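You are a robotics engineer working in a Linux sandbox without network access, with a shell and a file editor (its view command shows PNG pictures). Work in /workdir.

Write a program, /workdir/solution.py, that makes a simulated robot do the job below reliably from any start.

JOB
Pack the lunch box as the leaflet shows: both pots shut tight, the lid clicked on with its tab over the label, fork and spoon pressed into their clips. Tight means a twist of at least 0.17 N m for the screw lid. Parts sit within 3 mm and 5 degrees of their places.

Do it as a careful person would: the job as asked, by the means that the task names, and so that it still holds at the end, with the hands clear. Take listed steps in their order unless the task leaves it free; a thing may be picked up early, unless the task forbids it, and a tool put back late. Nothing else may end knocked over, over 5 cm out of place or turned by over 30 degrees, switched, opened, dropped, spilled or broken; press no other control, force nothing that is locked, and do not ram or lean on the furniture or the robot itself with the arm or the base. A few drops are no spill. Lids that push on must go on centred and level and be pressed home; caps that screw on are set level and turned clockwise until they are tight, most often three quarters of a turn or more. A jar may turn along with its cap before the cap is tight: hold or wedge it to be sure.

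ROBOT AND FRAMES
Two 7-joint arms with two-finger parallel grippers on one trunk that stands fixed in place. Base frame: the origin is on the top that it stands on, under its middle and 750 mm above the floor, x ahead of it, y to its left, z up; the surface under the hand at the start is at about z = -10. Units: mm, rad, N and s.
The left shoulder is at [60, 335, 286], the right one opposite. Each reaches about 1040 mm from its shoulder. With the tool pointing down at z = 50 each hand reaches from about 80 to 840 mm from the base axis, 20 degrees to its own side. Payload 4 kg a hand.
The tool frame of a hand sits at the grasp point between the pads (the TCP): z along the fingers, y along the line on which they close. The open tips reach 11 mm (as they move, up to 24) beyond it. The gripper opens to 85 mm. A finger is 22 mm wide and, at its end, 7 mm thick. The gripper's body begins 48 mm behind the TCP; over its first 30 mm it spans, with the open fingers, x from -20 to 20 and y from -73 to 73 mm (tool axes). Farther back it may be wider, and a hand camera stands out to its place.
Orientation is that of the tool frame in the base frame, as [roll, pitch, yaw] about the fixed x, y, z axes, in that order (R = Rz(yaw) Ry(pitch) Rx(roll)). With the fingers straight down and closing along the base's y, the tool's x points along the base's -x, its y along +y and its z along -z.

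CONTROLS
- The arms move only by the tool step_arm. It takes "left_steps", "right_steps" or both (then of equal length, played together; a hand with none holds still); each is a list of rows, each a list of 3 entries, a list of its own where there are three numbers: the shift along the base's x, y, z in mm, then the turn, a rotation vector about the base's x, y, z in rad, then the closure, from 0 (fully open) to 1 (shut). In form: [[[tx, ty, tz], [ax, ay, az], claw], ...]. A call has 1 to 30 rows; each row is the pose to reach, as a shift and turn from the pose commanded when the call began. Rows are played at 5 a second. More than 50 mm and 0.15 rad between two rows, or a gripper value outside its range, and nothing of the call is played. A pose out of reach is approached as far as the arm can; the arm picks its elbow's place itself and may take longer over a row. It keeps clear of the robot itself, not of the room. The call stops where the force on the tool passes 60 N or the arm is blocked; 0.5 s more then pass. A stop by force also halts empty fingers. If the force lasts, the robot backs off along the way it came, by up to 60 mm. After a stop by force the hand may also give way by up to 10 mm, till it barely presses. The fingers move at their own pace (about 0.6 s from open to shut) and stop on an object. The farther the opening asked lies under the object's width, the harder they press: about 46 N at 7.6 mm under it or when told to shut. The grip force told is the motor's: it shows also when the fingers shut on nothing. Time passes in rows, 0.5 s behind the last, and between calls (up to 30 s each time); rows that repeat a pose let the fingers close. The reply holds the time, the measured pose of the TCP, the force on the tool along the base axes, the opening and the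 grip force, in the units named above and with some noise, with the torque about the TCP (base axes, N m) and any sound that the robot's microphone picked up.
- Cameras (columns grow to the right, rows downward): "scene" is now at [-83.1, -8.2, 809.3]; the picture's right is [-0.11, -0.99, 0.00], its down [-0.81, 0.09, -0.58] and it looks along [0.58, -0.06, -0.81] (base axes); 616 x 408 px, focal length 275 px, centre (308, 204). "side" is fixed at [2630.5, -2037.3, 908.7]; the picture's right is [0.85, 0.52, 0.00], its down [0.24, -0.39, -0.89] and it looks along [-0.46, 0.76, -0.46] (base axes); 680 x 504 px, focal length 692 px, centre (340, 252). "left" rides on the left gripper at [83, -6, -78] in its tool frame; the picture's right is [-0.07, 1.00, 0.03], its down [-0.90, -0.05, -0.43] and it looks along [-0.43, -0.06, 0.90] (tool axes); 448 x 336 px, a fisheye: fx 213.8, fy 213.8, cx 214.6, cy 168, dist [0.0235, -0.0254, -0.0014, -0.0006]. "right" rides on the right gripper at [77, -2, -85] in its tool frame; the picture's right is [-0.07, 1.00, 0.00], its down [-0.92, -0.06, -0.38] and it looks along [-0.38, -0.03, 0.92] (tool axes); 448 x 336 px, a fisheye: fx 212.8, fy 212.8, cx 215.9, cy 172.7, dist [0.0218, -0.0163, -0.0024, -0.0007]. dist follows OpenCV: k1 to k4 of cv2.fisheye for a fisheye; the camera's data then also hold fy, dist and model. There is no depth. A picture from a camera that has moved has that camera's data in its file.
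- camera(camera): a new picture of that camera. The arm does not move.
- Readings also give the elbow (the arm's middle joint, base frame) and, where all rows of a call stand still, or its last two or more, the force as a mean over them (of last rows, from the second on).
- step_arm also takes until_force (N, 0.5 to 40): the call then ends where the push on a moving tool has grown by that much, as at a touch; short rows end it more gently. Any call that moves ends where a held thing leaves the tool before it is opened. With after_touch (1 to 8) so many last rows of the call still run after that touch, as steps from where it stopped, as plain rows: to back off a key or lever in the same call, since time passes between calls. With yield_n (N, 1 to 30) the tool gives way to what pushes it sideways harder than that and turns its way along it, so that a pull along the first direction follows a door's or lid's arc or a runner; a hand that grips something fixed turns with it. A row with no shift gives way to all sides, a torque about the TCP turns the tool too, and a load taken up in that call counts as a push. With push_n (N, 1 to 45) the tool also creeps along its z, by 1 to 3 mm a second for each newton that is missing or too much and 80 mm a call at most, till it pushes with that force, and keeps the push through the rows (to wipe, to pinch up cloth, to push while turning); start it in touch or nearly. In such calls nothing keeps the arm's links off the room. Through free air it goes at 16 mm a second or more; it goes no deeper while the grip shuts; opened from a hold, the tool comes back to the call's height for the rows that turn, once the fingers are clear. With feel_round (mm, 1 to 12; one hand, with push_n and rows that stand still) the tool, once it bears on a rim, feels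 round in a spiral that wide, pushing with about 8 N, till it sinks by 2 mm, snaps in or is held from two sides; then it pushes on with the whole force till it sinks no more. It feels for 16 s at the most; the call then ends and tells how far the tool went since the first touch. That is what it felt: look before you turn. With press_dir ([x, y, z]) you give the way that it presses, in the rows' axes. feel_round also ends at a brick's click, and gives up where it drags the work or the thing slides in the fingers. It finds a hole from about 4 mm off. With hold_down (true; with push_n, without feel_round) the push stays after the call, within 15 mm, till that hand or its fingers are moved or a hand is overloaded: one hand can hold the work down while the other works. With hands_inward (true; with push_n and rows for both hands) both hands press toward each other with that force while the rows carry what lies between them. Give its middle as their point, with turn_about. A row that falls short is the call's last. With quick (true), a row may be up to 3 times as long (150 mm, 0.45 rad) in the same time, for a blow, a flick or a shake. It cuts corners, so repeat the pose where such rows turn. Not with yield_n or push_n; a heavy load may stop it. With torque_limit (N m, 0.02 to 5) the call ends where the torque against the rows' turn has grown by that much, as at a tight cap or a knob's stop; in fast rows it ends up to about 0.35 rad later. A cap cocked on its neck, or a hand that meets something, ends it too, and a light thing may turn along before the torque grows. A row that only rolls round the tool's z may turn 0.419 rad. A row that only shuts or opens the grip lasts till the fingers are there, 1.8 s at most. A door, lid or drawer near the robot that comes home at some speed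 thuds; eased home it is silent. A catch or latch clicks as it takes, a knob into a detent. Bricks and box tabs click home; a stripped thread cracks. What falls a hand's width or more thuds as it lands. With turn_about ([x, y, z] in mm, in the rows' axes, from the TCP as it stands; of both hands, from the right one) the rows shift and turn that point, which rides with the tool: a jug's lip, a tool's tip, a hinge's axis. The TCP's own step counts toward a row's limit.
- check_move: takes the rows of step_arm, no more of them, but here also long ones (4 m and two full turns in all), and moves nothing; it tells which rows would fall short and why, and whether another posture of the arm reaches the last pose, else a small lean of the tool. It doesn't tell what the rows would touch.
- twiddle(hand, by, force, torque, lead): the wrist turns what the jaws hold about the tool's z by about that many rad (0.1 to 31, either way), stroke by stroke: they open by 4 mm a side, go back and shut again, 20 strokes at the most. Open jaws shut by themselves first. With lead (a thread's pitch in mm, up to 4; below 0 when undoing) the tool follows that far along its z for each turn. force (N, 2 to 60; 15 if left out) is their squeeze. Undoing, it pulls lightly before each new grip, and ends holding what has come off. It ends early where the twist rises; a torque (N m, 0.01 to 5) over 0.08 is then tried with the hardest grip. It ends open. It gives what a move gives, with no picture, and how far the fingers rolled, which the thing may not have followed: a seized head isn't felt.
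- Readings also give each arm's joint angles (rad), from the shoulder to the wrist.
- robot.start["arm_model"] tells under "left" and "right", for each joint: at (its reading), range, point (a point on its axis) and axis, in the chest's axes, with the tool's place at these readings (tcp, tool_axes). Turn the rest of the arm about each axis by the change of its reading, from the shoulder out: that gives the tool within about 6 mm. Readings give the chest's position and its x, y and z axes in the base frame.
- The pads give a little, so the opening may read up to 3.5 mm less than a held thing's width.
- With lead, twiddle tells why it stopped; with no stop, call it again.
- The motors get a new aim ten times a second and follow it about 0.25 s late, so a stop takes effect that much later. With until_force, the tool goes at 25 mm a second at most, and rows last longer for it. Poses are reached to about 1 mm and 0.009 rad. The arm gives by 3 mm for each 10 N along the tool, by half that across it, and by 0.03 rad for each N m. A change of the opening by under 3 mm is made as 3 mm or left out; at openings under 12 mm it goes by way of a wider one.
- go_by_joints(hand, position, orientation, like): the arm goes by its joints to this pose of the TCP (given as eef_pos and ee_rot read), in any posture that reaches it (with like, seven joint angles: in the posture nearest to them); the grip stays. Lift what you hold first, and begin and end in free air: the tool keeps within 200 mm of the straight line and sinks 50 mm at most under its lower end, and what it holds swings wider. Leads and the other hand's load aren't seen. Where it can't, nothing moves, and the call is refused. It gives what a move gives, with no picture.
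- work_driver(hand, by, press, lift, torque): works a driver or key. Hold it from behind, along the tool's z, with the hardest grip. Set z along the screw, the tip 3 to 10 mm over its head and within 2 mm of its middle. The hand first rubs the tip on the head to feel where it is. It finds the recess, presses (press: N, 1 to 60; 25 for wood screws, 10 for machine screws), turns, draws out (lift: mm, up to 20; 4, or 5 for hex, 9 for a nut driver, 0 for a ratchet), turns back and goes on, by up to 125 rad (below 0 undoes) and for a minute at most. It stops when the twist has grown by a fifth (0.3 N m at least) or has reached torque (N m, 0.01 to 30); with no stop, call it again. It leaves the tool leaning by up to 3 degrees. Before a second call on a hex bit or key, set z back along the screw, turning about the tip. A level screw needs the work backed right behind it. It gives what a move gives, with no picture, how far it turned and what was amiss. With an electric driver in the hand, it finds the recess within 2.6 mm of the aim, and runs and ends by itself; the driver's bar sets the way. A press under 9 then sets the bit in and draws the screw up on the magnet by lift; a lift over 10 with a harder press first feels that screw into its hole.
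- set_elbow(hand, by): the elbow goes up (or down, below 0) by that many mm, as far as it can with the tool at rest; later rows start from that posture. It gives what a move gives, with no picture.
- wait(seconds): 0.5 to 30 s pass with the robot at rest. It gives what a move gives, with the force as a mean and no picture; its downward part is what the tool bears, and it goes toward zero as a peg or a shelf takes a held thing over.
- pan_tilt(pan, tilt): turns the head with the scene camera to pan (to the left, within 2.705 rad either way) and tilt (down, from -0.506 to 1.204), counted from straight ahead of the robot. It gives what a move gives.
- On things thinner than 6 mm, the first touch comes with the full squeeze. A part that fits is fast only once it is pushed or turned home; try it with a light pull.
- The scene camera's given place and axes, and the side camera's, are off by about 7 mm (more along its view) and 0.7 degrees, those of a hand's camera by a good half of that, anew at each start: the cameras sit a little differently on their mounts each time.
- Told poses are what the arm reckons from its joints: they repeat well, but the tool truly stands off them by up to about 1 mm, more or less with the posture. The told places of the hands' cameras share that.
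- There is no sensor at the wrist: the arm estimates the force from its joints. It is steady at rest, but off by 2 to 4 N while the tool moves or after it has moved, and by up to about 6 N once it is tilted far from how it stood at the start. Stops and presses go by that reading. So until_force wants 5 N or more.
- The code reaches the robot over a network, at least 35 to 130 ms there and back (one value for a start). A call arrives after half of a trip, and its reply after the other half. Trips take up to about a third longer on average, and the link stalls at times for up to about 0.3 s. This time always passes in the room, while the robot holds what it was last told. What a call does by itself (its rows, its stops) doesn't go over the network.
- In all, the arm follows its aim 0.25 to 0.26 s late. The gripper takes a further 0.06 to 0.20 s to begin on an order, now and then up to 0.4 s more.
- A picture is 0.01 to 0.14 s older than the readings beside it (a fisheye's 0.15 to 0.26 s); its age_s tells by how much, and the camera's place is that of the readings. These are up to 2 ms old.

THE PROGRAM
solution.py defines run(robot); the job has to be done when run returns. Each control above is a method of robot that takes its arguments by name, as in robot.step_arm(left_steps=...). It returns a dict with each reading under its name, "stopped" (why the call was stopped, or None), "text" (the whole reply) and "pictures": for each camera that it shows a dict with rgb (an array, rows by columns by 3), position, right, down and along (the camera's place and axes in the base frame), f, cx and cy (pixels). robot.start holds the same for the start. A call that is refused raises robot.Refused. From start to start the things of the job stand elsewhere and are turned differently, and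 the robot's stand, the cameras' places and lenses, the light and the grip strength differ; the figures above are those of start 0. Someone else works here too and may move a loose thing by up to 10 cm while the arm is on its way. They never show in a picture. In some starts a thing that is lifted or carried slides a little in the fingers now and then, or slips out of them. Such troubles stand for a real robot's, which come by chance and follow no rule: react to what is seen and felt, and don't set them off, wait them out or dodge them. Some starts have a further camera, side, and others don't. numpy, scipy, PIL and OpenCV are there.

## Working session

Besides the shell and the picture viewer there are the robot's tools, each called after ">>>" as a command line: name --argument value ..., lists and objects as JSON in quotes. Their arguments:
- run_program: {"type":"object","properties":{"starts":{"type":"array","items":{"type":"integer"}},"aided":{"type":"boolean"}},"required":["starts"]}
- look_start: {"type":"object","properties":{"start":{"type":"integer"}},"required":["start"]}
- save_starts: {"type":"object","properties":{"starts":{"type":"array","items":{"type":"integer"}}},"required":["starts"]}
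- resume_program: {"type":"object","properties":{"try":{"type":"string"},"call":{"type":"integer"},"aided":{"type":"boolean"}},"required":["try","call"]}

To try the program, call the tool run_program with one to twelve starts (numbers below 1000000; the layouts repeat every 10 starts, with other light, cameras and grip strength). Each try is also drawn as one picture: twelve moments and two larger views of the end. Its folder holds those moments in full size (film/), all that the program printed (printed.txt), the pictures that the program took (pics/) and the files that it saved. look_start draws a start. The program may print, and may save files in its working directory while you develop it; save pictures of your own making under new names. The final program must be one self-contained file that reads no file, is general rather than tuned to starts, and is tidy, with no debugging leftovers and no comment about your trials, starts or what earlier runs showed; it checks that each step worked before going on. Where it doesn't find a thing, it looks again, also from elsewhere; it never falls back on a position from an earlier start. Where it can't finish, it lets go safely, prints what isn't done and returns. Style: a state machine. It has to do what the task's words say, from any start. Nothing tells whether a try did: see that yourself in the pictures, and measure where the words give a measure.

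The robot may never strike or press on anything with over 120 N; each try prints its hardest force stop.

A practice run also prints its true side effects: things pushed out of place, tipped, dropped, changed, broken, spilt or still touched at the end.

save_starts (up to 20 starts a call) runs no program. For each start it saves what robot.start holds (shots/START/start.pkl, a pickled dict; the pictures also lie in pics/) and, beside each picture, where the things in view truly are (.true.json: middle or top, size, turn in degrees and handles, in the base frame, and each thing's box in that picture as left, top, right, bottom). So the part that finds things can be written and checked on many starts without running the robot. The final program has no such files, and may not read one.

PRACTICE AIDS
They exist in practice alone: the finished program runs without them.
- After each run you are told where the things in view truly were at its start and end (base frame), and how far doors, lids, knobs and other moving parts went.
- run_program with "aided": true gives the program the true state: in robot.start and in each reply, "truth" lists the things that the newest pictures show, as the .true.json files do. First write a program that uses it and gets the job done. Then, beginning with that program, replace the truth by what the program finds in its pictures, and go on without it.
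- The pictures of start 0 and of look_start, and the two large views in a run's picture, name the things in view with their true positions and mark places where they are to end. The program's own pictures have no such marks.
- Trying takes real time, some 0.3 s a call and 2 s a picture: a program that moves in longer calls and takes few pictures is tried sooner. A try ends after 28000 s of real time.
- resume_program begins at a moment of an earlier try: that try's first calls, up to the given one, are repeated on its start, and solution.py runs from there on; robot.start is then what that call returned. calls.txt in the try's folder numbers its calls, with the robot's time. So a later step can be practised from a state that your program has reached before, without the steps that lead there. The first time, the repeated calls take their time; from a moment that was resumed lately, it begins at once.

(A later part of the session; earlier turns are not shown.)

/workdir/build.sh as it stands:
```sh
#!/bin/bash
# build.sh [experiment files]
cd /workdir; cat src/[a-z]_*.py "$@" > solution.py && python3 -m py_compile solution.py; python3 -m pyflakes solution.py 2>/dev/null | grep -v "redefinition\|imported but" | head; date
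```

View /workdir/tmp/m.png

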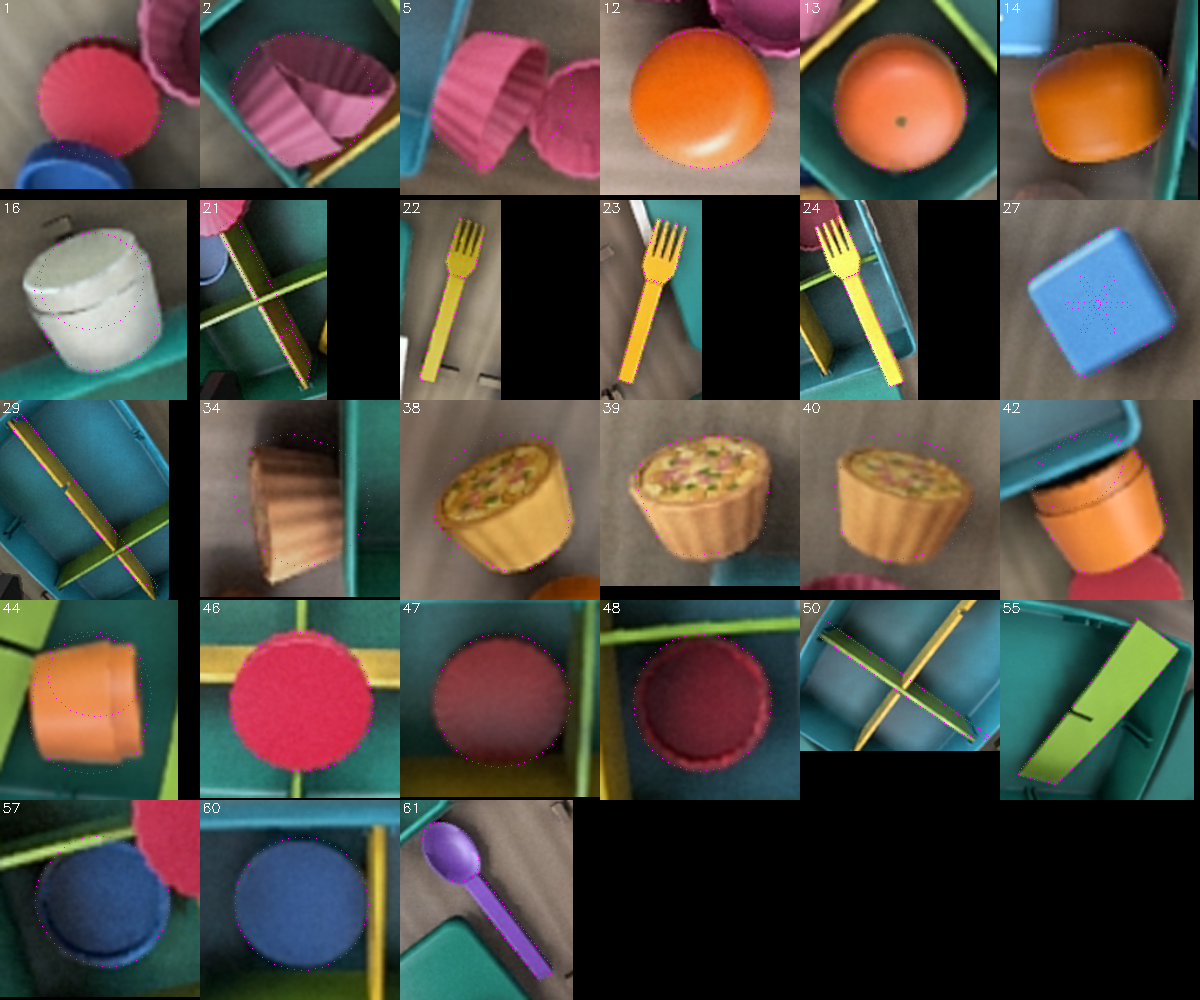

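```bash
cd /workdir && ls src exp && wc -l src/*.py && ./build.sh exp/log.py && wc -l solution.py && cat src/h_packer.py src/z_run.py
```

```text
exp:
collect.py
drops.py
e1.py
e2.py
e3.py
e4.py
e5.py
e6.py
lib.py
log.py
rim.py
soft.py
stop.py

src:
a_geom.py
b_view.py
c_kinds.py
e_hand.py
f_bench.py
g_stray.py
h_packer.py
z_run.py
  115 src/a_geom.py
  195 src/b_view.py
  158 src/c_kinds.py
  298 src/e_hand.py
  263 src/f_bench.py
  135 src/g_stray.py
  469 src/h_packer.py
    4 src/z_run.py
 1637 total
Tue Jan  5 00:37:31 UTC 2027
1717 solution.py


# ---------------------------------------------------------------------------
# The state machine. Each state is the method of its name and gives the next state.
# ---------------------------------------------------------------------------

class State(Enum):
    FIND_BOX = auto()
    CALIBRATE = auto()
    FIND_LABEL = auto()
    TAKE_STOCK = auto()
    CHOOSE = auto()
    LOCATE = auto()
    GRASP = auto()
    CARRY = auto()
    SEAT = auto()
    RELEASE = auto()
    CHECK = auto()
    NUDGE = auto()
    PRESS = auto()
    SCREW = auto()
    TIGHTEN = auto()
    RECOVER = auto()
    FINISH = auto()
    END = auto()


class Packer:
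    MOST_TROUBLES = 25
    MOST_LOOKS = 5
    MOST_TRIES = 14  # of grasps, nudges and strokes on one part
    TWIST = 0.2  # N m that the screw lid has to withstand

    def __init__(self, robot):
        self.link, self.bench = Link(robot), Bench()
        self.hands = [Hand(self.link, side) for side in ("left", "right")]
        self.hand, self.part = self.hands[0], None  # those at work
        self.held = None  # the pose of the part in the tool frame
        self.taken_at = self.target = None  # the poses of the TCP for grasping it and for setting it down
        self.grip_view = None  # the view of it as it was grasped
        self.troubles = self.looks = 0
        self.ready = self.doubt = False

    def run(self):
        state = State.FIND_BOX
        while state is not State.END:
            try:
                state = getattr(self, state.name.lower())()
            except Trouble as trouble:
                print(f"{state.name}: {trouble}")
                self.troubles += 1
                state = State.RECOVER if self.troubles < self.MOST_TROUBLES else State.FINISH

    # Helpers

    def use(self, hand):
        for other in self.hands:
            if other is not hand:
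                other.park()
        self.hand = hand
        return hand

    def use_nearest(self, place):
        """The hand at work, unless the other one reaches the place clearly better."""
        def cost(hand):
            return hand.effort(hand_pose(place, hand.bearing(place))) - 1.5 * (hand is self.hand)
        return self.use(min(self.hands, key=cost))

    def look_from(self, T):
        self.hand.travel(T, self.bench.cruise, Hand.OPEN)
        return self.hand.look()

    def openings(self):
        """The openings at which the fingers come down round the part, hold it and let it go."""
        how = self.part.how
        return np.array([how.width + 14, how.held, how.loose]) * self.bench.scale

    def best_target(self, hand, hold, relief):
        """The cost and the pose of the TCP for setting the part down; hold is the TCP in its frame."""
        goal, period = self.bench.goal(self.part), self.part.how.period
        first = 0 if period else yaw_of(self.bench.box) - yaw_of(goal @ hold)
        poses = [goal @ level((0, 0, 0), first + turn) @ hold for turn in np.arange(0, 6.2, period or PI / 12)]
        return min(((hand.effort(T) + relief.crowding(T, self.openings()[1:]), T) for T in poses), key=first_item)

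    def plan_grasp(self):
        """The hand, and its pose in the part's frame, with most room at both ends of the way."""
        part, bench, how = self.part, self.bench, self.part.how
        here, there = bench.relief(part.pose, part), bench.relief(bench.goal(part), part)
        wide, held, loose = self.openings()
        first = 0 if how.period else yaw_of(bench.box) - yaw_of(part.pose)
        apart = PI / 2 if part.kind == "ice pack" else PI if how.period else PI / 12
        options = []
        for hand, x, turn in product(self.hands, how.offsets, np.arange(0, 6.2, apart)):
            hold = hand_pose((x * bench.scale, 0, how.tips * bench.scale + tip_reach(held)), first + turn)
            T = part.pose @ hold
            cost = hand.effort(T) + here.crowding(T, (held, loose)) + here.crowding(T, (wide,)) / 2 + abs(x) / 2
            options.append((cost + self.best_target(hand, hold, there)[0] - (hand is self.hand), hand, hold))
        return min(options, key=first_item)[1:]

    def touch_top(self):
        """Sets the finger tips on the middle of a packed part; gives the TCP's pose for that."""
        part, bench = self.part, self.bench
        relief, spread = bench.relief(part.pose, part), part.how.spread
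        top = np.array([0, 0, part.how.top * bench.scale + tip_reach(spread)])
        hand = self.use(min(self.hands, key=lambda hand: abs(hand.spare_reach(hand_pose(part.pose[:3, 3], 0)) - 250)))
        if part.fastening == "screw" and not part.fast:
            start = hand.above(part.pose[:3, 3] + top, 2.2)
        else:
            way = unit(bench.error(part)[:3]) * (part.how.inside > 0)
            start = min((hand_pose(part.pose[:3, 3] + top, yaw_of(bench.box) + k * PI / 8) for k in range(16)),
                        key=lambda T: hand.effort(T) + relief.crowding(T, (spread, part.how.inside or spread))
                        + 12 * abs(way @ T[:3, 0]))
        hand.travel(at_height(start, bench.cruise) @ pose((-40, 0, 0)), bench.cruise, spread)
        views = [hand.look()]
        bench.track_box(views)
        if not bench.track_part(part, views):
            raise Trouble(f"the {part.kind} is not where it was put")
        start[:2, 3] = part.pose[:2, 3]
        hand.go(at_height(start, bench.cruise), raised(start, 14), pace=20)
        hand.settle(raised(start, 14))
        hand.touch(raised(start, -14))
        return start

    def excess(self):
        """How much too high the part under the finger tips stands."""
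        part, bench = self.part, self.bench
        return self.hand.tcp[2, 3] - tip_reach(self.hand.gap) - part.how.top * bench.scale - bench.goal(part)[2, 3]

    # Getting to know the place

    def find_box(self):
        bench, area = self.bench, (level((480, 0, 3)), (380, 600))
        for hand in self.hands:
            hand.straighten()
        for pan in np.roll([0.0, 0.45, -0.45], self.troubles):
            self.link.call("pan_tilt", pan=float(pan), tilt=0.92)
            views = [View(self.link.call("camera", camera="scene")["pictures"]["scene"])]
            lid = bench.guesses("box lid", views, *area, 1)[0][1]
            for score, T in bench.guesses("box", views, *area, 4):
                if score > 0.45 and not bench.lies_on("box", T, lid[:3, 3]):
                    bench.box = T
                    return State.CALIBRATE
        raise Trouble("the box is not in sight")

    def calibrate(self):
        """Feels the height of the box's floor. Then fits the box, the scale of the set and each
        camera's seat on its hand to views all round."""
        bench, views, heights = self.bench, {}, []
        for hand in self.hands:
            self.use(hand)
            turns = hand.sign * np.array([-2.3, -0.8, 0.8, 2.3])
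            far = [self.look_from(hand.above(bench.beside(hand.sign * 110, 230), turn)) for turn in turns[1::-1]]
            bench.box = bench.guesses("box", far, bench.box, (120, 120), 1)[0][1]
            views[hand] = far + [self.look_from(hand.above(bench.beside(0, 120), turn)) for turn in turns]
            hand.go(hand.above(bench.beside(0, 120)), gap=0)
            hand.go(raised(hand.tcp, -65), pace=20)
            heights.append(hand.touch(raised(hand.tcp, -55)))
            hand.ease_off(12)
        bench.box = at_height(bench.box, np.mean(heights) - FLOOR * bench.scale)
        bench.scale = np.mean([bench.calibrate(views[hand], True)[1] for hand in self.hands])
        for hand in self.hands:
            bench.box, _, hand.mount_error = bench.calibrate(views[hand], False)
            hand.balance_white(views[hand])
        return State.FIND_LABEL

    def find_label(self):
        bench = self.bench
        sides = [bench.box, bench.box @ level((0, 0, 0), PI)]
        for box in sorted(sides, key=lambda box: box[:3, 1] @ box[:3, 3]):
            T = box @ hand_pose((0, -100, 140), -PI / 2)
            view = self.look_from(self.use_nearest(T[:3, 3]).within_reach(T))
            wall = np.array([[(x, -BOX_Y, z) for z in (18, 22, 25)] for x in (-70, -15, 0, 15, 70)])
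            saturation = sample(view.hsv[1], view.project(apply(box, wall * bench.scale))).mean(1)
            if saturation[1:4].mean() < 0.7 * saturation[::4].mean():
                bench.box, self.ready = box, True
                return State.TAKE_STOCK
        raise Trouble("the box's label is not in sight")

    def take_stock(self):
        """Finds the parts that have no known place; after a look in vain, all loose ones anew."""
        bench, views = self.bench, []
        for part in bench.parts:
            if self.looks and not part.packed:
                part.pose = None
        for hand in sorted(self.hands, key=lambda hand: hand is not self.hand):
            place = bench.beside(hand.sign * (190, 250, 110)[self.looks % 3], (225, 260)[self.looks % 2])
            self.use(hand)
            turns = np.array([2.3, 0.8, -0.8, -2.3]) * (1 if hand.winding(hand.tcp) > 0 else -1)
            views += [self.look_from(hand.above(place, turn)) for turn in turns]
        bench.track_box(views)
        bench.take_stock(views)
        missing = [part.kind for part in bench.parts if part.pose is None]
        self.looks = self.looks + 1 if missing else 0
        if missing:
            print("Not in sight:", ", ".join(missing))
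            return State.TAKE_STOCK if self.looks < self.MOST_LOOKS else State.FINISH
        if bench.rear is None:
            bench.mark_leaflet()
        return State.CHOOSE

    def choose(self):
        """Goes on with the first step of the leaflet that is not as it should be."""
        bench = self.bench
        if any(part.pose is None for part in bench.parts):
            return State.TAKE_STOCK
        for part in bench.parts:
            if not part.packed:
                state = State.LOCATE
            elif bench.is_off(part):
                part.corrections += 1
                part = bench.rider(part) or part
                state = State.NUDGE if part.how.drag else State.LOCATE
            elif part.fastening and not part.fast:
                state = State.SCREW if part.fastening == "screw" else State.PRESS
            else:
                continue
            self.part = part
            part.tries += 1
            return state if part.tries <= self.MOST_TRIES else State.FINISH
        return State.FINISH

    # Moving a part

    def locate(self):
        part, bench = self.part, self.bench
        for _ in range(3):
            hand, hold = self.plan_grasp()
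            self.use(hand)
            if part is bench.lid and not bench.over_box(part.pose):  # in the hand, it will hide the box
                bench.track_box([self.look_from(at_height(bench.goal(part) @ hold, bench.cruise + 10))])
            over = at_height(hand_pose((part.pose @ hold)[:3, 3], yaw_of(part.pose @ hold)), bench.cruise)
            aside = min((over @ pose((0, y, 0)) for y in (45, -45)), key=lambda T: norm((T - bench.box)[:2, 3]))
            views = [self.look_from(hand.within_reach(aside)), self.look_from(over)]
            before, found = part.pose, bench.find_near(part.kind, part.pose, views, 30)
            if found is None:
                bench.forget(part)
                bench.take_stock(views[1:])
                return State.CHOOSE
            bench.move_part(part, found)
            if norm(difference(before, found) * LEVERS) < 8:
                self.taken_at = found @ hold
                return State.GRASP
        raise Trouble(f"the {part.kind} does not lie still")

    def grasp(self):
        part, bench, hand = self.part, self.bench, self.hand
        (wide, held, loose), relief = self.openings(), bench.relief(part.pose, part)
        wide = loose if relief.overlaps(self.taken_at, (wide,))[1] else wide
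        hold = inverse(part.pose) @ raised(self.taken_at, min(relief.overlaps(self.taken_at, (held,))[0], 3))
        top = max(corners[:, 2].max() for corners in bench.solids(part.kind, part.pose))
        ready = at_height(part.pose @ hold, max(top + 12, bench.ground + 42) + tip_reach(wide))
        hand.go(ready, gap=wide, pace=15)
        hand.settle(ready)
        if hand.lower(part.pose @ hold, 4, 6):
            raise Trouble(f"the fingers met something on their way down to the {part.kind}")
        merit, found = bench.refine(part.kind, part.pose, [hand.look()])
        moved = merit < 0.2 or (merit > 0.6 and norm((found - part.pose)[:2, 3]) > 4)
        self.doubt = moved and not self.doubt
        if self.doubt:
            hand.go(ready, pace=15)
            return State.CHOOSE
        hand.settle(part.pose @ hold)
        hand.grip(*np.multiply(part.how.shut, bench.scale))
        self.taken_at, self.held = hand.tcp, inverse(hand.tcp) @ part.pose
        self.held = centred(self.held, part.how.period)
        part.packed = part.fast = False
        if not held / 2 < hand.gap < held + 5:
            raise Trouble(f"the fingers do not close on the {part.kind} as they should")
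        self.grip_view = hand.look()
        return State.CARRY

    def carry(self):
        """Brings the part over its place and sees there how it, the box and its base now stand."""
        part, bench, hand = self.part, self.bench, self.hand
        height = bench.skyline + 10 + hand.tcp[2, 3] - (hand.tcp @ self.held)[2, 3]
        over = self.best_target(hand, inverse(self.held), bench.relief(bench.goal(part), part))[1]
        hand.go(at_height(hand.tcp, height), pace=14)
        hand.go(at_height(over, height), pace=30)
        view = hand.look()
        self.held = bench.in_hand(part.kind, self.held, self.grip_view, view)
        if self.held is None:
            bench.forget(part)
            raise Trouble(f"the {part.kind} has slipped from the fingers")
        hidden = bench.solids(part.kind, view.tcp @ self.held)
        if part is not bench.lid:
            bench.track_box([view], hidden)
        if part.base not in (None, bench.lid) and not bench.track_part(part.base, [view], hidden) and part.tries < 2:
            raise Trouble(f"the {part.base.kind} does not show where it was put")
        self.target = self.best_target(hand, inverse(self.held), bench.relief(bench.goal(part), part))[1]
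        hand.go(at_height(self.target, height), pace=25)
        return State.SEAT

    def seat(self):
        part, bench, hand, target = self.part, self.bench, self.hand, self.target
        hand.settle(at_height(target, hand.tcp[2, 3] - 4))
        if part.how.push:
            part.snaps = self.link.snaps
            self.insert(target)
        else:
            fall = bench.relief(target, part).overlaps(target, self.openings()[1:])[0]
            target = raised(target, 1.04 * fall + 0.8)
            if not hand.lower(raised(target, 5), 4, 6):
                hand.settle(raised(target, 5))
                hand.lower(target, 1.5, 6)
        excess = hand.tcp[2, 3] - target[2, 3]
        if excess > part.proud + 2.5:
            hand.ease_off(8)
            raise Trouble(f"the {part.kind} stops {excess:.0f} mm over its place")
        part.fast = part.fastening == "slot" and abs(excess) < 1.8
        return State.RELEASE

    def insert(self, target):
        """Lowers the part into its seat. Where it comes down on an edge instead, it is tried a little
        to and fro. For a divider the height tells the edge: the rim, where it has to go away from
        the end that bears, then the guides, then the notch."""
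        part, hand = self.part, self.hand
        entry = part.how.entry * self.bench.scale
        height, across, along = entry, iter((-1, 2, -3, 4, -2)), iter((0.7, -1.4, 2.1, -2.8, 1.4))
        for _ in range(5):
            hand.go(at_height(target, min(target[2, 3] + height + 4, hand.tcp[2, 3])), pace=8)
            hand.settle(at_height(target, hand.tcp[2, 3]))
            unloaded = hand.read("wrist_torque")
            hand.lower(raised(target, -5), 2, 5.5)
            height = hand.tcp[2, 3] - target[2, 3]
            if height < part.proud + 2.5:
                hand.press(part.how.push, target[2, 3] - 3)
                return
            if "divider" in part.kind and height > entry - 6:
                hand.press(5, hand.tcp[2, 3] - 2)
                shift = (-np.sign(np.cross(UP, hand.read("wrist_torque") - unloaded) @ target[:3, 0]), 0, 0)
            else:
                shift = (next(along), 0, 0) if "divider" in part.kind and height < 30 else (0, next(across), 0)
            hand.ease_off(4)
            target = target @ pose(shift)

    def release(self):
        part, hand = self.part, self.hand
        part.pose, part.packed = hand.tcp @ self.held, True
        height = part.pose[2, 3] if part.fastening in ("snap", "screw") else self.bench.goal(part)[2, 3]
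        part.pose = level(np.r_[part.pose[:2, 3], height], yaw_of(part.pose))
        hand.ease_off()
        self.let_go()
        return State.CHECK

    def let_go(self):
        hand = self.hand
        hand.set_gap(self.openings()[2])
        self.held = None
        hand.go(raised(hand.tcp, 25), pace=6)
        hand.go(at_height(hand.tcp, max(hand.tcp[2, 3], self.bench.cruise)), pace=15)

    def check(self):
        """Measures all that is packed against the box."""
        bench = self.bench
        place = bench.beside(0, 118)
        hand = self.use_nearest(place)
        turn = wrap(yaw_of(bench.box) - hand.bearing(place) - PI / 2, PI).clip(-0.9, 0.9)
        turns = sorted((turn + PI / 2, turn - PI / 2), key=lambda turn: abs(turn - hand.winding(hand.tcp)))
        views = [self.look_from(hand.above(place, turn)) for turn in turns]
        bench.track_box(views)
        for part in bench.parts:
            if not bench.in_sight(part) or ("divider" in part.kind and part is not self.part):
                continue
            if not bench.track_part(part, views) and not bench.rider(part):
                print(f"The {part.kind} is not at its place.")
                bench.forget(part)
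        return State.CHOOSE

    # Work with the finger tips

    def nudge(self):
        """Drags the part to its place, by its top or with the fingers spread inside it."""
        start = self.touch_top()
        hand, part = self.hand, self.part
        if part.how.inside:
            hand.ease_off(2)
            hand.set_gap(part.how.inside * self.bench.scale)
        else:
            hand.press(7, start[2, 3] - 8)
        step = self.bench.error(part.base if part.fastening else part)
        hand.line(step, max(norm(step[:3]), 20 * abs(step[5])) + 1)
        if part.how.inside:
            hand.set_gap(0)
        hand.ease_off(12)
        return State.CHECK

    def press(self):
        """Presses the part home. What snaps must have been heard to, or have borne the full force twice."""
        part, bench = self.part, self.bench
        start = self.touch_top()
        silent = part.fastening == "snap" and self.link.snaps == part.snaps
        self.hand.press(54 if silent else 25, start[2, 3] - 14)
        if silent and self.link.snaps == part.snaps:
            self.hand.ease_off()
            self.hand.press(54, start[2, 3] - 14)
        excess = self.excess()
        self.hand.ease_off(12)
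        part.packed = part.fast = excess < 2.4
        part.pose = at_height(part.pose, bench.goal(part)[2, 3] + excess * (not part.fast))
        if not part.fast:
            print(f"The {part.kind} does not go home and stands {excess:.1f} mm high.")
        return State.CHECK if part.fast else State.CHOOSE

    def screw(self):
        """Runs the lid down its thread, stroke by stroke, and keeps the pot in its place."""
        part, bench, turn = self.part, self.bench, 4.2
        for _ in range(7):
            start = self.touch_top()
            hand = self.hand
            hand.press(13, start[2, 3] - 14)
            before, feed = self.excess(), PITCH * turn / (2 * PI)
            hand.line(bench.error(part.base) - (0, 0, feed, 0, 0, turn), 30, push_n=13)
            after = self.excess()
            hand.ease_off(12)
            part.pose = at_height(part.pose, bench.goal(part)[2, 3] + max(after, 0))
            if before - after < 0.5 * feed and after < 1.8:
                return State.TIGHTEN
        raise Trouble(f"the screw lid still stands {after:.1f} mm high")

    def tighten(self):
        """A hard push holds the pot on the floor of the box while the lid is turned. Then the lid
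        has to withstand the twist, twice."""
        part, turn = self.part, np.array([0, 0, 0, 0, 0, -1.0])
        start = self.touch_top()
        hand, proofs = self.hand, 0
        for stroke in range(5):
            hand.press(51, start[2, 3] - 8)
            if stroke == 0:
                hand.line(1.2 * turn, 12)
            else:
                proofs += "torque" in hand.line(0.4 * turn, 10, torque_limit=self.TWIST)
            hand.ease_off(4)
            if proofs == 2:
                part.fast, part.pose = True, at_height(part.pose, self.bench.goal(part)[2, 3])
                return State.CHECK
            hand.lower(raised(hand.tcp, -15), 2, 6)
        raise Trouble("the screw lid does not take the twist")

    # Trouble and the end

    def put_back(self):
        hand, bench = self.hand, self.bench
        if hand.strain.any():
            hand.ease_off(4)
        if self.held is not None:
            hand.travel(raised(self.taken_at, 12), bench.cruise + 20, pace=20)
            hand.settle(raised(self.taken_at, 12))
            hand.lower(raised(self.taken_at, 0.5), 2, 6)
            self.let_go()

    def recover(self):
        if not self.ready:
            return State.FIND_BOX
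        self.put_back()
        for part in self.bench.parts:
            if not part.packed:
                part.pose = None
        return State.TAKE_STOCK

    def finish(self):
        for step in (self.put_back, self.hand.park, *(hand.park for hand in self.hands)):
            try:
                step()
            except Trouble as trouble:
                print(trouble)
        left = [part.kind for part in self.bench.parts
                if not part.packed or (part.fastening and not part.fast) or self.bench.is_off(part)]
        print("Not done: " + ", ".join(left) if left else "The lunch box is packed.")
        return State.END


def run(robot):
    Packer(robot).run()
```

```bash
cd /workdir && cat src/a_geom.py src/e_hand.py
```

```text
"""Packs the lunch box in the order of its leaflet.

A state machine (Packer) takes each part through locate, grasp, carry, seat, release, fasten and
check. All places come from the cameras: the known shapes of the set are searched for by colour
and then fitted to the edges in the pictures of the hand cameras, which are first calibrated on
the box itself. Seats, snaps and the twist of the screw lid are checked by touch and by sound.
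"""

import time
from collections import namedtuple
from enum import Enum, auto
from functools import lru_cache
from itertools import product
from operator import itemgetter

import cv2
import numpy as np
from scipy.ndimage import gaussian_filter
from scipy.spatial import ConvexHull, cKDTree
from scipy.spatial.transform import Rotation

PI = np.pi
UP = np.array([0.0, 0.0, 1.0])
LEVERS = np.array([1, 1, 1, 100, 100, 100])  # weigh the turn of a step against its shift
first_item = itemgetter(0)
inverse = np.linalg.inv


# ---------------------------------------------------------------------------
# Geometry. A pose is a 4 x 4 matrix, in mm.
# ---------------------------------------------------------------------------

def pose(place=(0, 0, 0), turn=(0, 0, 0)):
    T = np.eye(4)
    T[:3, :3] = cv2.Rodrigues(np.array(turn, float))[0]
    T[:3, 3] = place
    return T


def level(place, yaw=0.0):
    return pose(place, (0, 0, yaw))


def hand_pose(place, yaw):
    """Fingers straight down, the camera standing out in the direction yaw."""
    return level(place, yaw) @ pose(turn=(PI, 0, 0))


def raised(T, by):
    return pose((0, 0, by)) @ T


def at_height(T, z):
    return raised(T, z - T[2, 3])


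def nudged(T, step):
    """T shifted by step[:3] and turned about its origin by step[3:], in base axes."""
    N = pose(T[:3, 3] + step[:3], step[3:6])
    N[:3, :3] = N[:3, :3] @ T[:3, :3]
    return N


def difference(A, B):
    """The step for which nudged(A, step) is B."""
    turn = Rotation.from_matrix(B[:3, :3] @ A[:3, :3].T).as_rotvec()
    return np.r_[B[:3, 3] - A[:3, 3], turn]


def apply(T, points):
    return np.asarray(points, float) @ T[:3, :3].T + T[:3, 3]


def yaw_of(T):
    return np.arctan2(T[1, 0], T[0, 0])


def tilt_of(T):
    return np.arccos(np.clip(T[2, 2], -1, 1))


def wrap(angle, period=2 * PI):
    return (angle + period / 2) % period - period / 2


def norm(v):
    return np.linalg.norm(v, axis=-1)


def unit(v):
    return v / (norm(v)[..., None] + 1e-12)


def ramp(v, zero, one):
    return np.clip((v - zero) / (one - zero), 0, 1)


def block(xs, ys, zs):
    return np.array([[x, y, z] for x in xs for y in ys for z in zs], float)


def turned(*profile):
    """Corner points of a body of revolution, from (radius, height) pairs."""
    a = np.arange(40) * PI / 20
    return np.vstack([np.c_[r * np.cos(a), r * np.sin(a), np.full(40, z)] for r, z in profile])


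def rounded(half_x, half_y, radius, z):
    """Corner points of a rectangle with round corners."""
    points = []
    for k, (sx, sy) in enumerate(((1, 1), (-1, 1), (-1, -1), (1, -1))):
        for a in (k + np.linspace(0, 1, 5)) * PI / 2:
            points.append((sx * (half_x - radius) + radius * np.cos(a),
                           sy * (half_y - radius) + radius * np.sin(a), z))
    return np.array(points)


# ---------------------------------------------------------------------------
# The arms
# ---------------------------------------------------------------------------

class Trouble(Exception):
    """A step did not go as it should."""


class Link:
    """The robot, with its newest readings and a count of the snaps that it has heard."""

    def __init__(self, robot):
        self.robot, self.readings, self.snaps = robot, dict(robot.start), 0

    def call(self, control, **arguments):
        try:
            reply = getattr(self.robot, control)(**arguments)
        except self.robot.Refused as refusal:
            raise Trouble(f"{control} was refused: {refusal}")
        self.readings.update(reply)
        for line in reply.get("text", "").splitlines():
            self.snaps += line.startswith("heard") and ("snap" in line or "click" in line)
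        return reply


def tip_reach(gap):
    """How far the finger tips lie beyond the TCP at this opening."""
    return np.sqrt(57.5 ** 2 - (gap / 2 - 5.5) ** 2) - 33.0


def gripper(gap):
    """The gripper as convex bodies in the tool frame; the two pads come first."""
    y, z = gap / 2, tip_reach(gap)

    def bar(half_width, *section):
        return np.array([(x, y + out, z - up) for x in (-half_width, half_width) for out, up in section])

    pad = prism(11, 18.75, 4.8, y, y + 6.6)[:, [0, 2, 1]] + (0, 0, z - 18.75)
    bracket = bar(7.5, (6.6, 4), (9.7, 6.2), (13.5, 11), (13.5, 46), (6.6, 46))
    knuckle = np.vstack([bar(19.5, (1.5, 44.5), (7.5, 38.5), (11.7, 40.3), (13.5, 44.5), (13.5, 50)),
                         block((-19.5, 19.5), (6, 20), (-83, -72))])
    lever = np.vstack([bar(14, (13, 45), (31, 45), (31, 57)), block((-14, 14), (25, 68), (-85,))])
    palm = block((-38, 38), (-40, 40), (-140, -65))
    return [body * (1, side, 1) for body in (pad, bracket, knuckle, lever) for side in (1, -1)] + [palm]


def centred(held, period):
    """The pose in the tool frame that a part takes as the fingers shut on it."""
    skew = wrap(yaw_of(held), PI / 2) if period else 0
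    held = nudged(held, np.r_[0, 0, 0, 0, 0, -skew])
    held[1, 3] = 0
    return held


@lru_cache(maxsize=None)
def skin(gap):
    """Points all over the gripper and its camera, in the tool frame."""
    camera = block((38, 78, 118), (-32, 0, 32), (-120, -58))
    points = [np.linspace(body[:, None], body[None], 9).reshape(-1, 3) for body in gripper(gap) + [camera]]
    points = np.vstack(points)
    return points[np.unique(np.round(points / (2, 1, 2)), axis=0, return_index=True)[1]]


class Hand:
    OPEN = 85.0
    NEAREST = 245.0  # from shoulder to wrist, with the elbow fully bent
    STIFFNESS = np.array([1, 1, 1, 1, 0.25, 0.25, 0.25]) * 1e6  # of the joints, in N mm / rad

    def __init__(self, link, side):
        self.link, self.side = link, side
        self.sign = 1 if side == "left" else -1
        self.model = link.readings["arm_model"][side]
        joints = np.array(self.model["point"], float)
        self.shoulder = np.r_[joints[0, :2], joints[1, 2]] + link.readings["chest position"]
        self.length = norm(joints[3] - joints[1]) + norm(joints[5] - joints[3])
        self.wrist = norm(self.model["tcp"] - joints[5])
        self.asked = min(self.gap, self.OPEN)
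        self.mount_error, self.balance = np.eye(4), np.ones(3)
        self.unloaded, self.strain = 0.0, np.zeros(6)

    def read(self, name):
        return np.array(self.link.readings[f"{self.side}_{name}"], float)

    @property
    def tcp(self):
        return pose(self.read("eef_pos"), Rotation.from_euler("xyz", self.read("ee_rot")).as_rotvec())

    @property
    def gap(self):
        return float(self.read("finger_gap"))

    @property
    def squeeze(self):
        return float(self.read("finger_force"))

    @property
    def push(self):
        return self.read("ft_force")[2] - self.unloaded

    def look(self):
        time.sleep(0.35)  # a picture is older than its readings
        picture = self.link.call("camera", camera=self.side)["pictures"][self.side]
        view = View(picture, self.mount_error, self.balance)
        view.tcp, view.gap, view.squeeze = self.tcp, self.gap, self.squeeze
        view.fingers = [apply(self.tcp, body) for body in gripper(self.gap)]
        view.clear = view.lit * (1 - view.cover(view.fingers, 2))
        return view

    def balance_white(self, views):
        """The gripper is grey."""
        grey = np.mean([view.rgb[view.cover(view.fingers, -6) * view.lit > 0.5].mean(0) for view in views], 0)
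        self.balance = self.balance * grey.mean() / grey

    # Reach

    def spare_reach(self, T):
        distance = norm(T[:3, 3] - self.wrist * T[:3, 2] - self.shoulder)
        return min(self.length - distance, distance - self.NEAREST)

    def within_reach(self, T):
        """The pose, shifted along the line from the shoulder as far as it has to be."""
        out = np.r_[unit((T[:3, 3] - self.shoulder)[:2]), 0]
        shifted = [pose(d * out) @ T for d in sorted(range(-400, 101, 5), key=abs)]
        return next((S for S in shifted if self.spare_reach(S) > 15), T)

    def bearing(self, place):
        return np.arctan2(place[1] - self.shoulder[1], place[0] - self.shoulder[0])

    def winding(self, T):
        """About how far the last joint stands from its middle at this pose, anticlockwise."""
        return wrap(yaw_of(T) - self.bearing(T[:3, 3]))

    def above(self, place, winding=0.0):
        return self.within_reach(hand_pose(place, self.bearing(place) + winding))

    def effort(self, T):
        """A cost that grows as the pose nears the end of the arm's reach or of its last joint."""
        spare, winding = min(self.spare_reach(T), self.spare_reach(raised(T, 70))), abs(self.winding(T))
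        return 0.4 * winding ** 2 + 200 * max(winding - 2.5, 0) + 3 * ramp(spare, 150, 0) + 5 * max(20 - spare, 0)

    @property
    def home(self):
        return self.above(self.shoulder + (500, self.sign * 170, 0))

    def straighten(self):
        """Goes home by the joints, into the posture with the elbow up and the last joint at its middle."""
        orientation = Rotation.from_matrix(self.home[:3, :3]).as_euler("xyz")
        try:
            self.link.call("go_by_joints", hand=self.side, position=self.home[:3, 3].tolist(),
                           orientation=orientation.tolist(), like=[0.0, 0.55, 0.0, 1.2, 0.0, 1.4, 0.0])
        except Trouble as trouble:
            print(trouble)
            self.park()

    # Moves through the air

    def rows(self, steps, **options):
        """Plays these steps from the present aim; gives why the call was stopped, or ''."""
        claw = float(np.clip(1 - self.asked / self.OPEN, 0, 1))
        rows = [[list(map(float, s[:3])), list(map(float, s[3:])), claw] for s in steps]
        reply = self.link.call("step_arm", **{f"{self.side}_steps": rows}, **options)
        if reply["stopped"]:
            self.strain = np.zeros(6)
        return reply["stopped"] or ""

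    def line(self, step, count, **options):
        count = int(np.clip(np.ceil(count), 1, 30))
        return self.rows([np.array(step, float) * (k + 1) / count for k in range(count)], **options)

    def path(self, goals, pace):
        """Poses that lead through the goals, never turning the last joint across its end."""
        poses, now = [], self.tcp
        wound = -self.sign * self.read("joint angles")[6]
        wound += wrap(self.winding(now) - wound)
        for goal in goals:
            spin = self.winding(goal) - wound + self.bearing(goal[:3, 3]) - self.bearing(now[:3, 3])
            if abs(wrap(spin)) < 0.2 and norm((goal - now)[:2, 3]) < 30:
                spin = wrap(spin)
            step = difference(nudged(now, np.r_[0, 0, 0, 0, 0, spin]), goal)
            lean = level((0, 0, 0), -spin)[:3, :3] @ step[3:]
            rows = max(norm(step[:3]) / pace, (abs(spin) + norm(lean)) / 0.145)
            speeds = np.r_[0.4, np.ones(max(int(np.ceil(rows - 0.8)), 0)), 0.4]
            for t in np.cumsum(speeds) / speeds.sum():
                poses.append(nudged(nudged(now, t * np.r_[step[:3], lean]), np.r_[0, 0, 0, 0, 0, t * spin]))
            wound += spin - self.bearing(goal[:3, 3]) + self.bearing(now[:3, 3])
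            now = goal
        return poses

    def go(self, *goals, gap=None, pace=45):
        """Through free air along these poses."""
        self.asked = self.asked if gap is None else gap
        poses, origin = self.path(goals, pace), self.tcp
        while poses:
            stopped = self.rows([difference(origin, T) for T in poses[:21]])
            if stopped and "left the tool" not in stopped:
                raise Trouble(f"the {self.side} arm was stopped: {stopped}")
            if stopped:
                misses = [difference(self.tcp, T) * LEVERS for T in poses[:21]]
                reached = int(np.argmin(norm(np.array(misses))))
                origin, poses = self.tcp, poses[reached:]
            else:
                origin, poses = poses[:21][-1], poses[21:]
        miss = difference(self.tcp, goals[-1])
        if norm(miss[:3]) > 15 or norm(miss[3:]) > 0.08:
            raise Trouble(f"the {self.side} arm fell short by {norm(miss[:3]):.0f} mm")

    def travel(self, goal, height, gap=None, pace=45):
        """To the goal, crossing at this height at least."""
        ends = [at_height(T, height) for T in (self.tcp, goal) if T[2, 3] < height - 3]
        if gap is not None and self.tcp[2, 3] < height - 25:
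            self.go(ends.pop(0), pace=20)
        self.go(*ends, goal, gap=gap, pace=pace)

    def park(self):
        if norm((self.home - self.tcp)[:3, 3]) > 20:
            self.travel(self.home, max(min(self.tcp[2, 3] + 80, 170), 130), self.OPEN)

    def settle(self, goal):
        """Takes out the small error that a move leaves."""
        for _ in range(3):
            miss = difference(self.tcp, goal)
            if norm(miss[:3]) < 0.5 and norm(miss[3:]) < 0.005:
                break
            self.line(miss, max(norm(miss[:3]) / 10, norm(miss[3:]) / 0.1))

    def set_gap(self, gap):
        self.asked = gap
        self.rows(np.zeros((3, 6)))

    def grip(self, first, last):
        """Shuts to the first opening, and then anew a little further each time till it feels a hold."""
        for gap in np.arange(first, last - 0.1, -0.7):
            if gap < first:
                self.set_gap(first + 4)
            self.set_gap(gap)
            if self.squeeze > 1.2:
                break

    # Moves in touch

    def lower(self, goal, pace=5.0, force=8):
        """Straight to the goal, unless it is stopped twice at one place; tells whether it was."""
        self.unloaded = self.read("ft_force")[2]
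        for _ in range(4):
            before = self.tcp
            step = difference(before, goal)
            if "force" not in self.line(step, norm(step[:3]) / pace, until_force=force):
                return False
            if norm((self.tcp - before)[:3, 3]) < 2:
                break
            pace = min(pace, 2)
        return True

    def touch(self, lowest):
        """Comes to rest on what lies below; gives the height of the finger tips there."""
        if self.lower(lowest, 2.5, 6):
            self.press(6, lowest[2, 3])
        if self.tcp[2, 3] < lowest[2, 3] + 1.5:
            raise Trouble(f"the {self.side} fingers met nothing")
        return self.tcp[2, 3] - tip_reach(self.gap)

    def give(self):
        """The step of the aim that adds a newton of push straight down and none sideways."""
        T, place, columns = pose(self.link.readings["chest position"]), self.tcp[:3, 3], []
        for point, axis, angle in zip(np.array(self.model["point"]), np.array(self.model["axis"]),
                                      self.read("joint angles") - self.model["at"]):
            turning = T[:3, :3] @ axis
            columns.append(np.r_[np.cross(turning, place - apply(T, point)), turning])
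            T = T @ pose(point, angle * axis) @ pose(-point)
        jacobian = np.array(columns).T
        return -jacobian @ (jacobian[2] / self.STIFFNESS) - (0, 0, 0.28, 0, 0, 0)

    def press(self, force, lowest):
        """From a touch, pushes down till the force is reached, a snap is heard or the TCP is
        at the lowest height."""
        snaps = self.link.snaps
        for _ in range(12):
            missing, before = force - self.push, self.push
            if missing < 1.5 or self.link.snaps > snaps or self.tcp[2, 3] < lowest:
                break
            step = self.give() * min(0.9 * missing, 12)
            self.strain += step
            self.line(step, -step[2] / 2.5)
            # Where the work gave way, the arm did not bend as the step had allowed for.
            spare = step - self.give() * (self.push - before)
            if spare[2] < -2.5 and self.strain.any():
                self.strain -= spare
                self.line(-spare * (1, 1, 0, 1, 1, 1), 1)

    def ease_off(self, lift=0.0):
        """Takes the push away as it was built up, and then rises."""
        back, self.strain = -self.strain, np.zeros(6)
        steps = list(np.linspace(0, back, int(back[2] / 6) + 2)[1:])
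        goal = raised(self.tcp, lift)
        if self.rows(steps + [back + (0, 0, min(h, lift), 0, 0, 0) for h in np.arange(4, lift + 4, 4)]) and lift:
            self.go(goal, pace=10)
```

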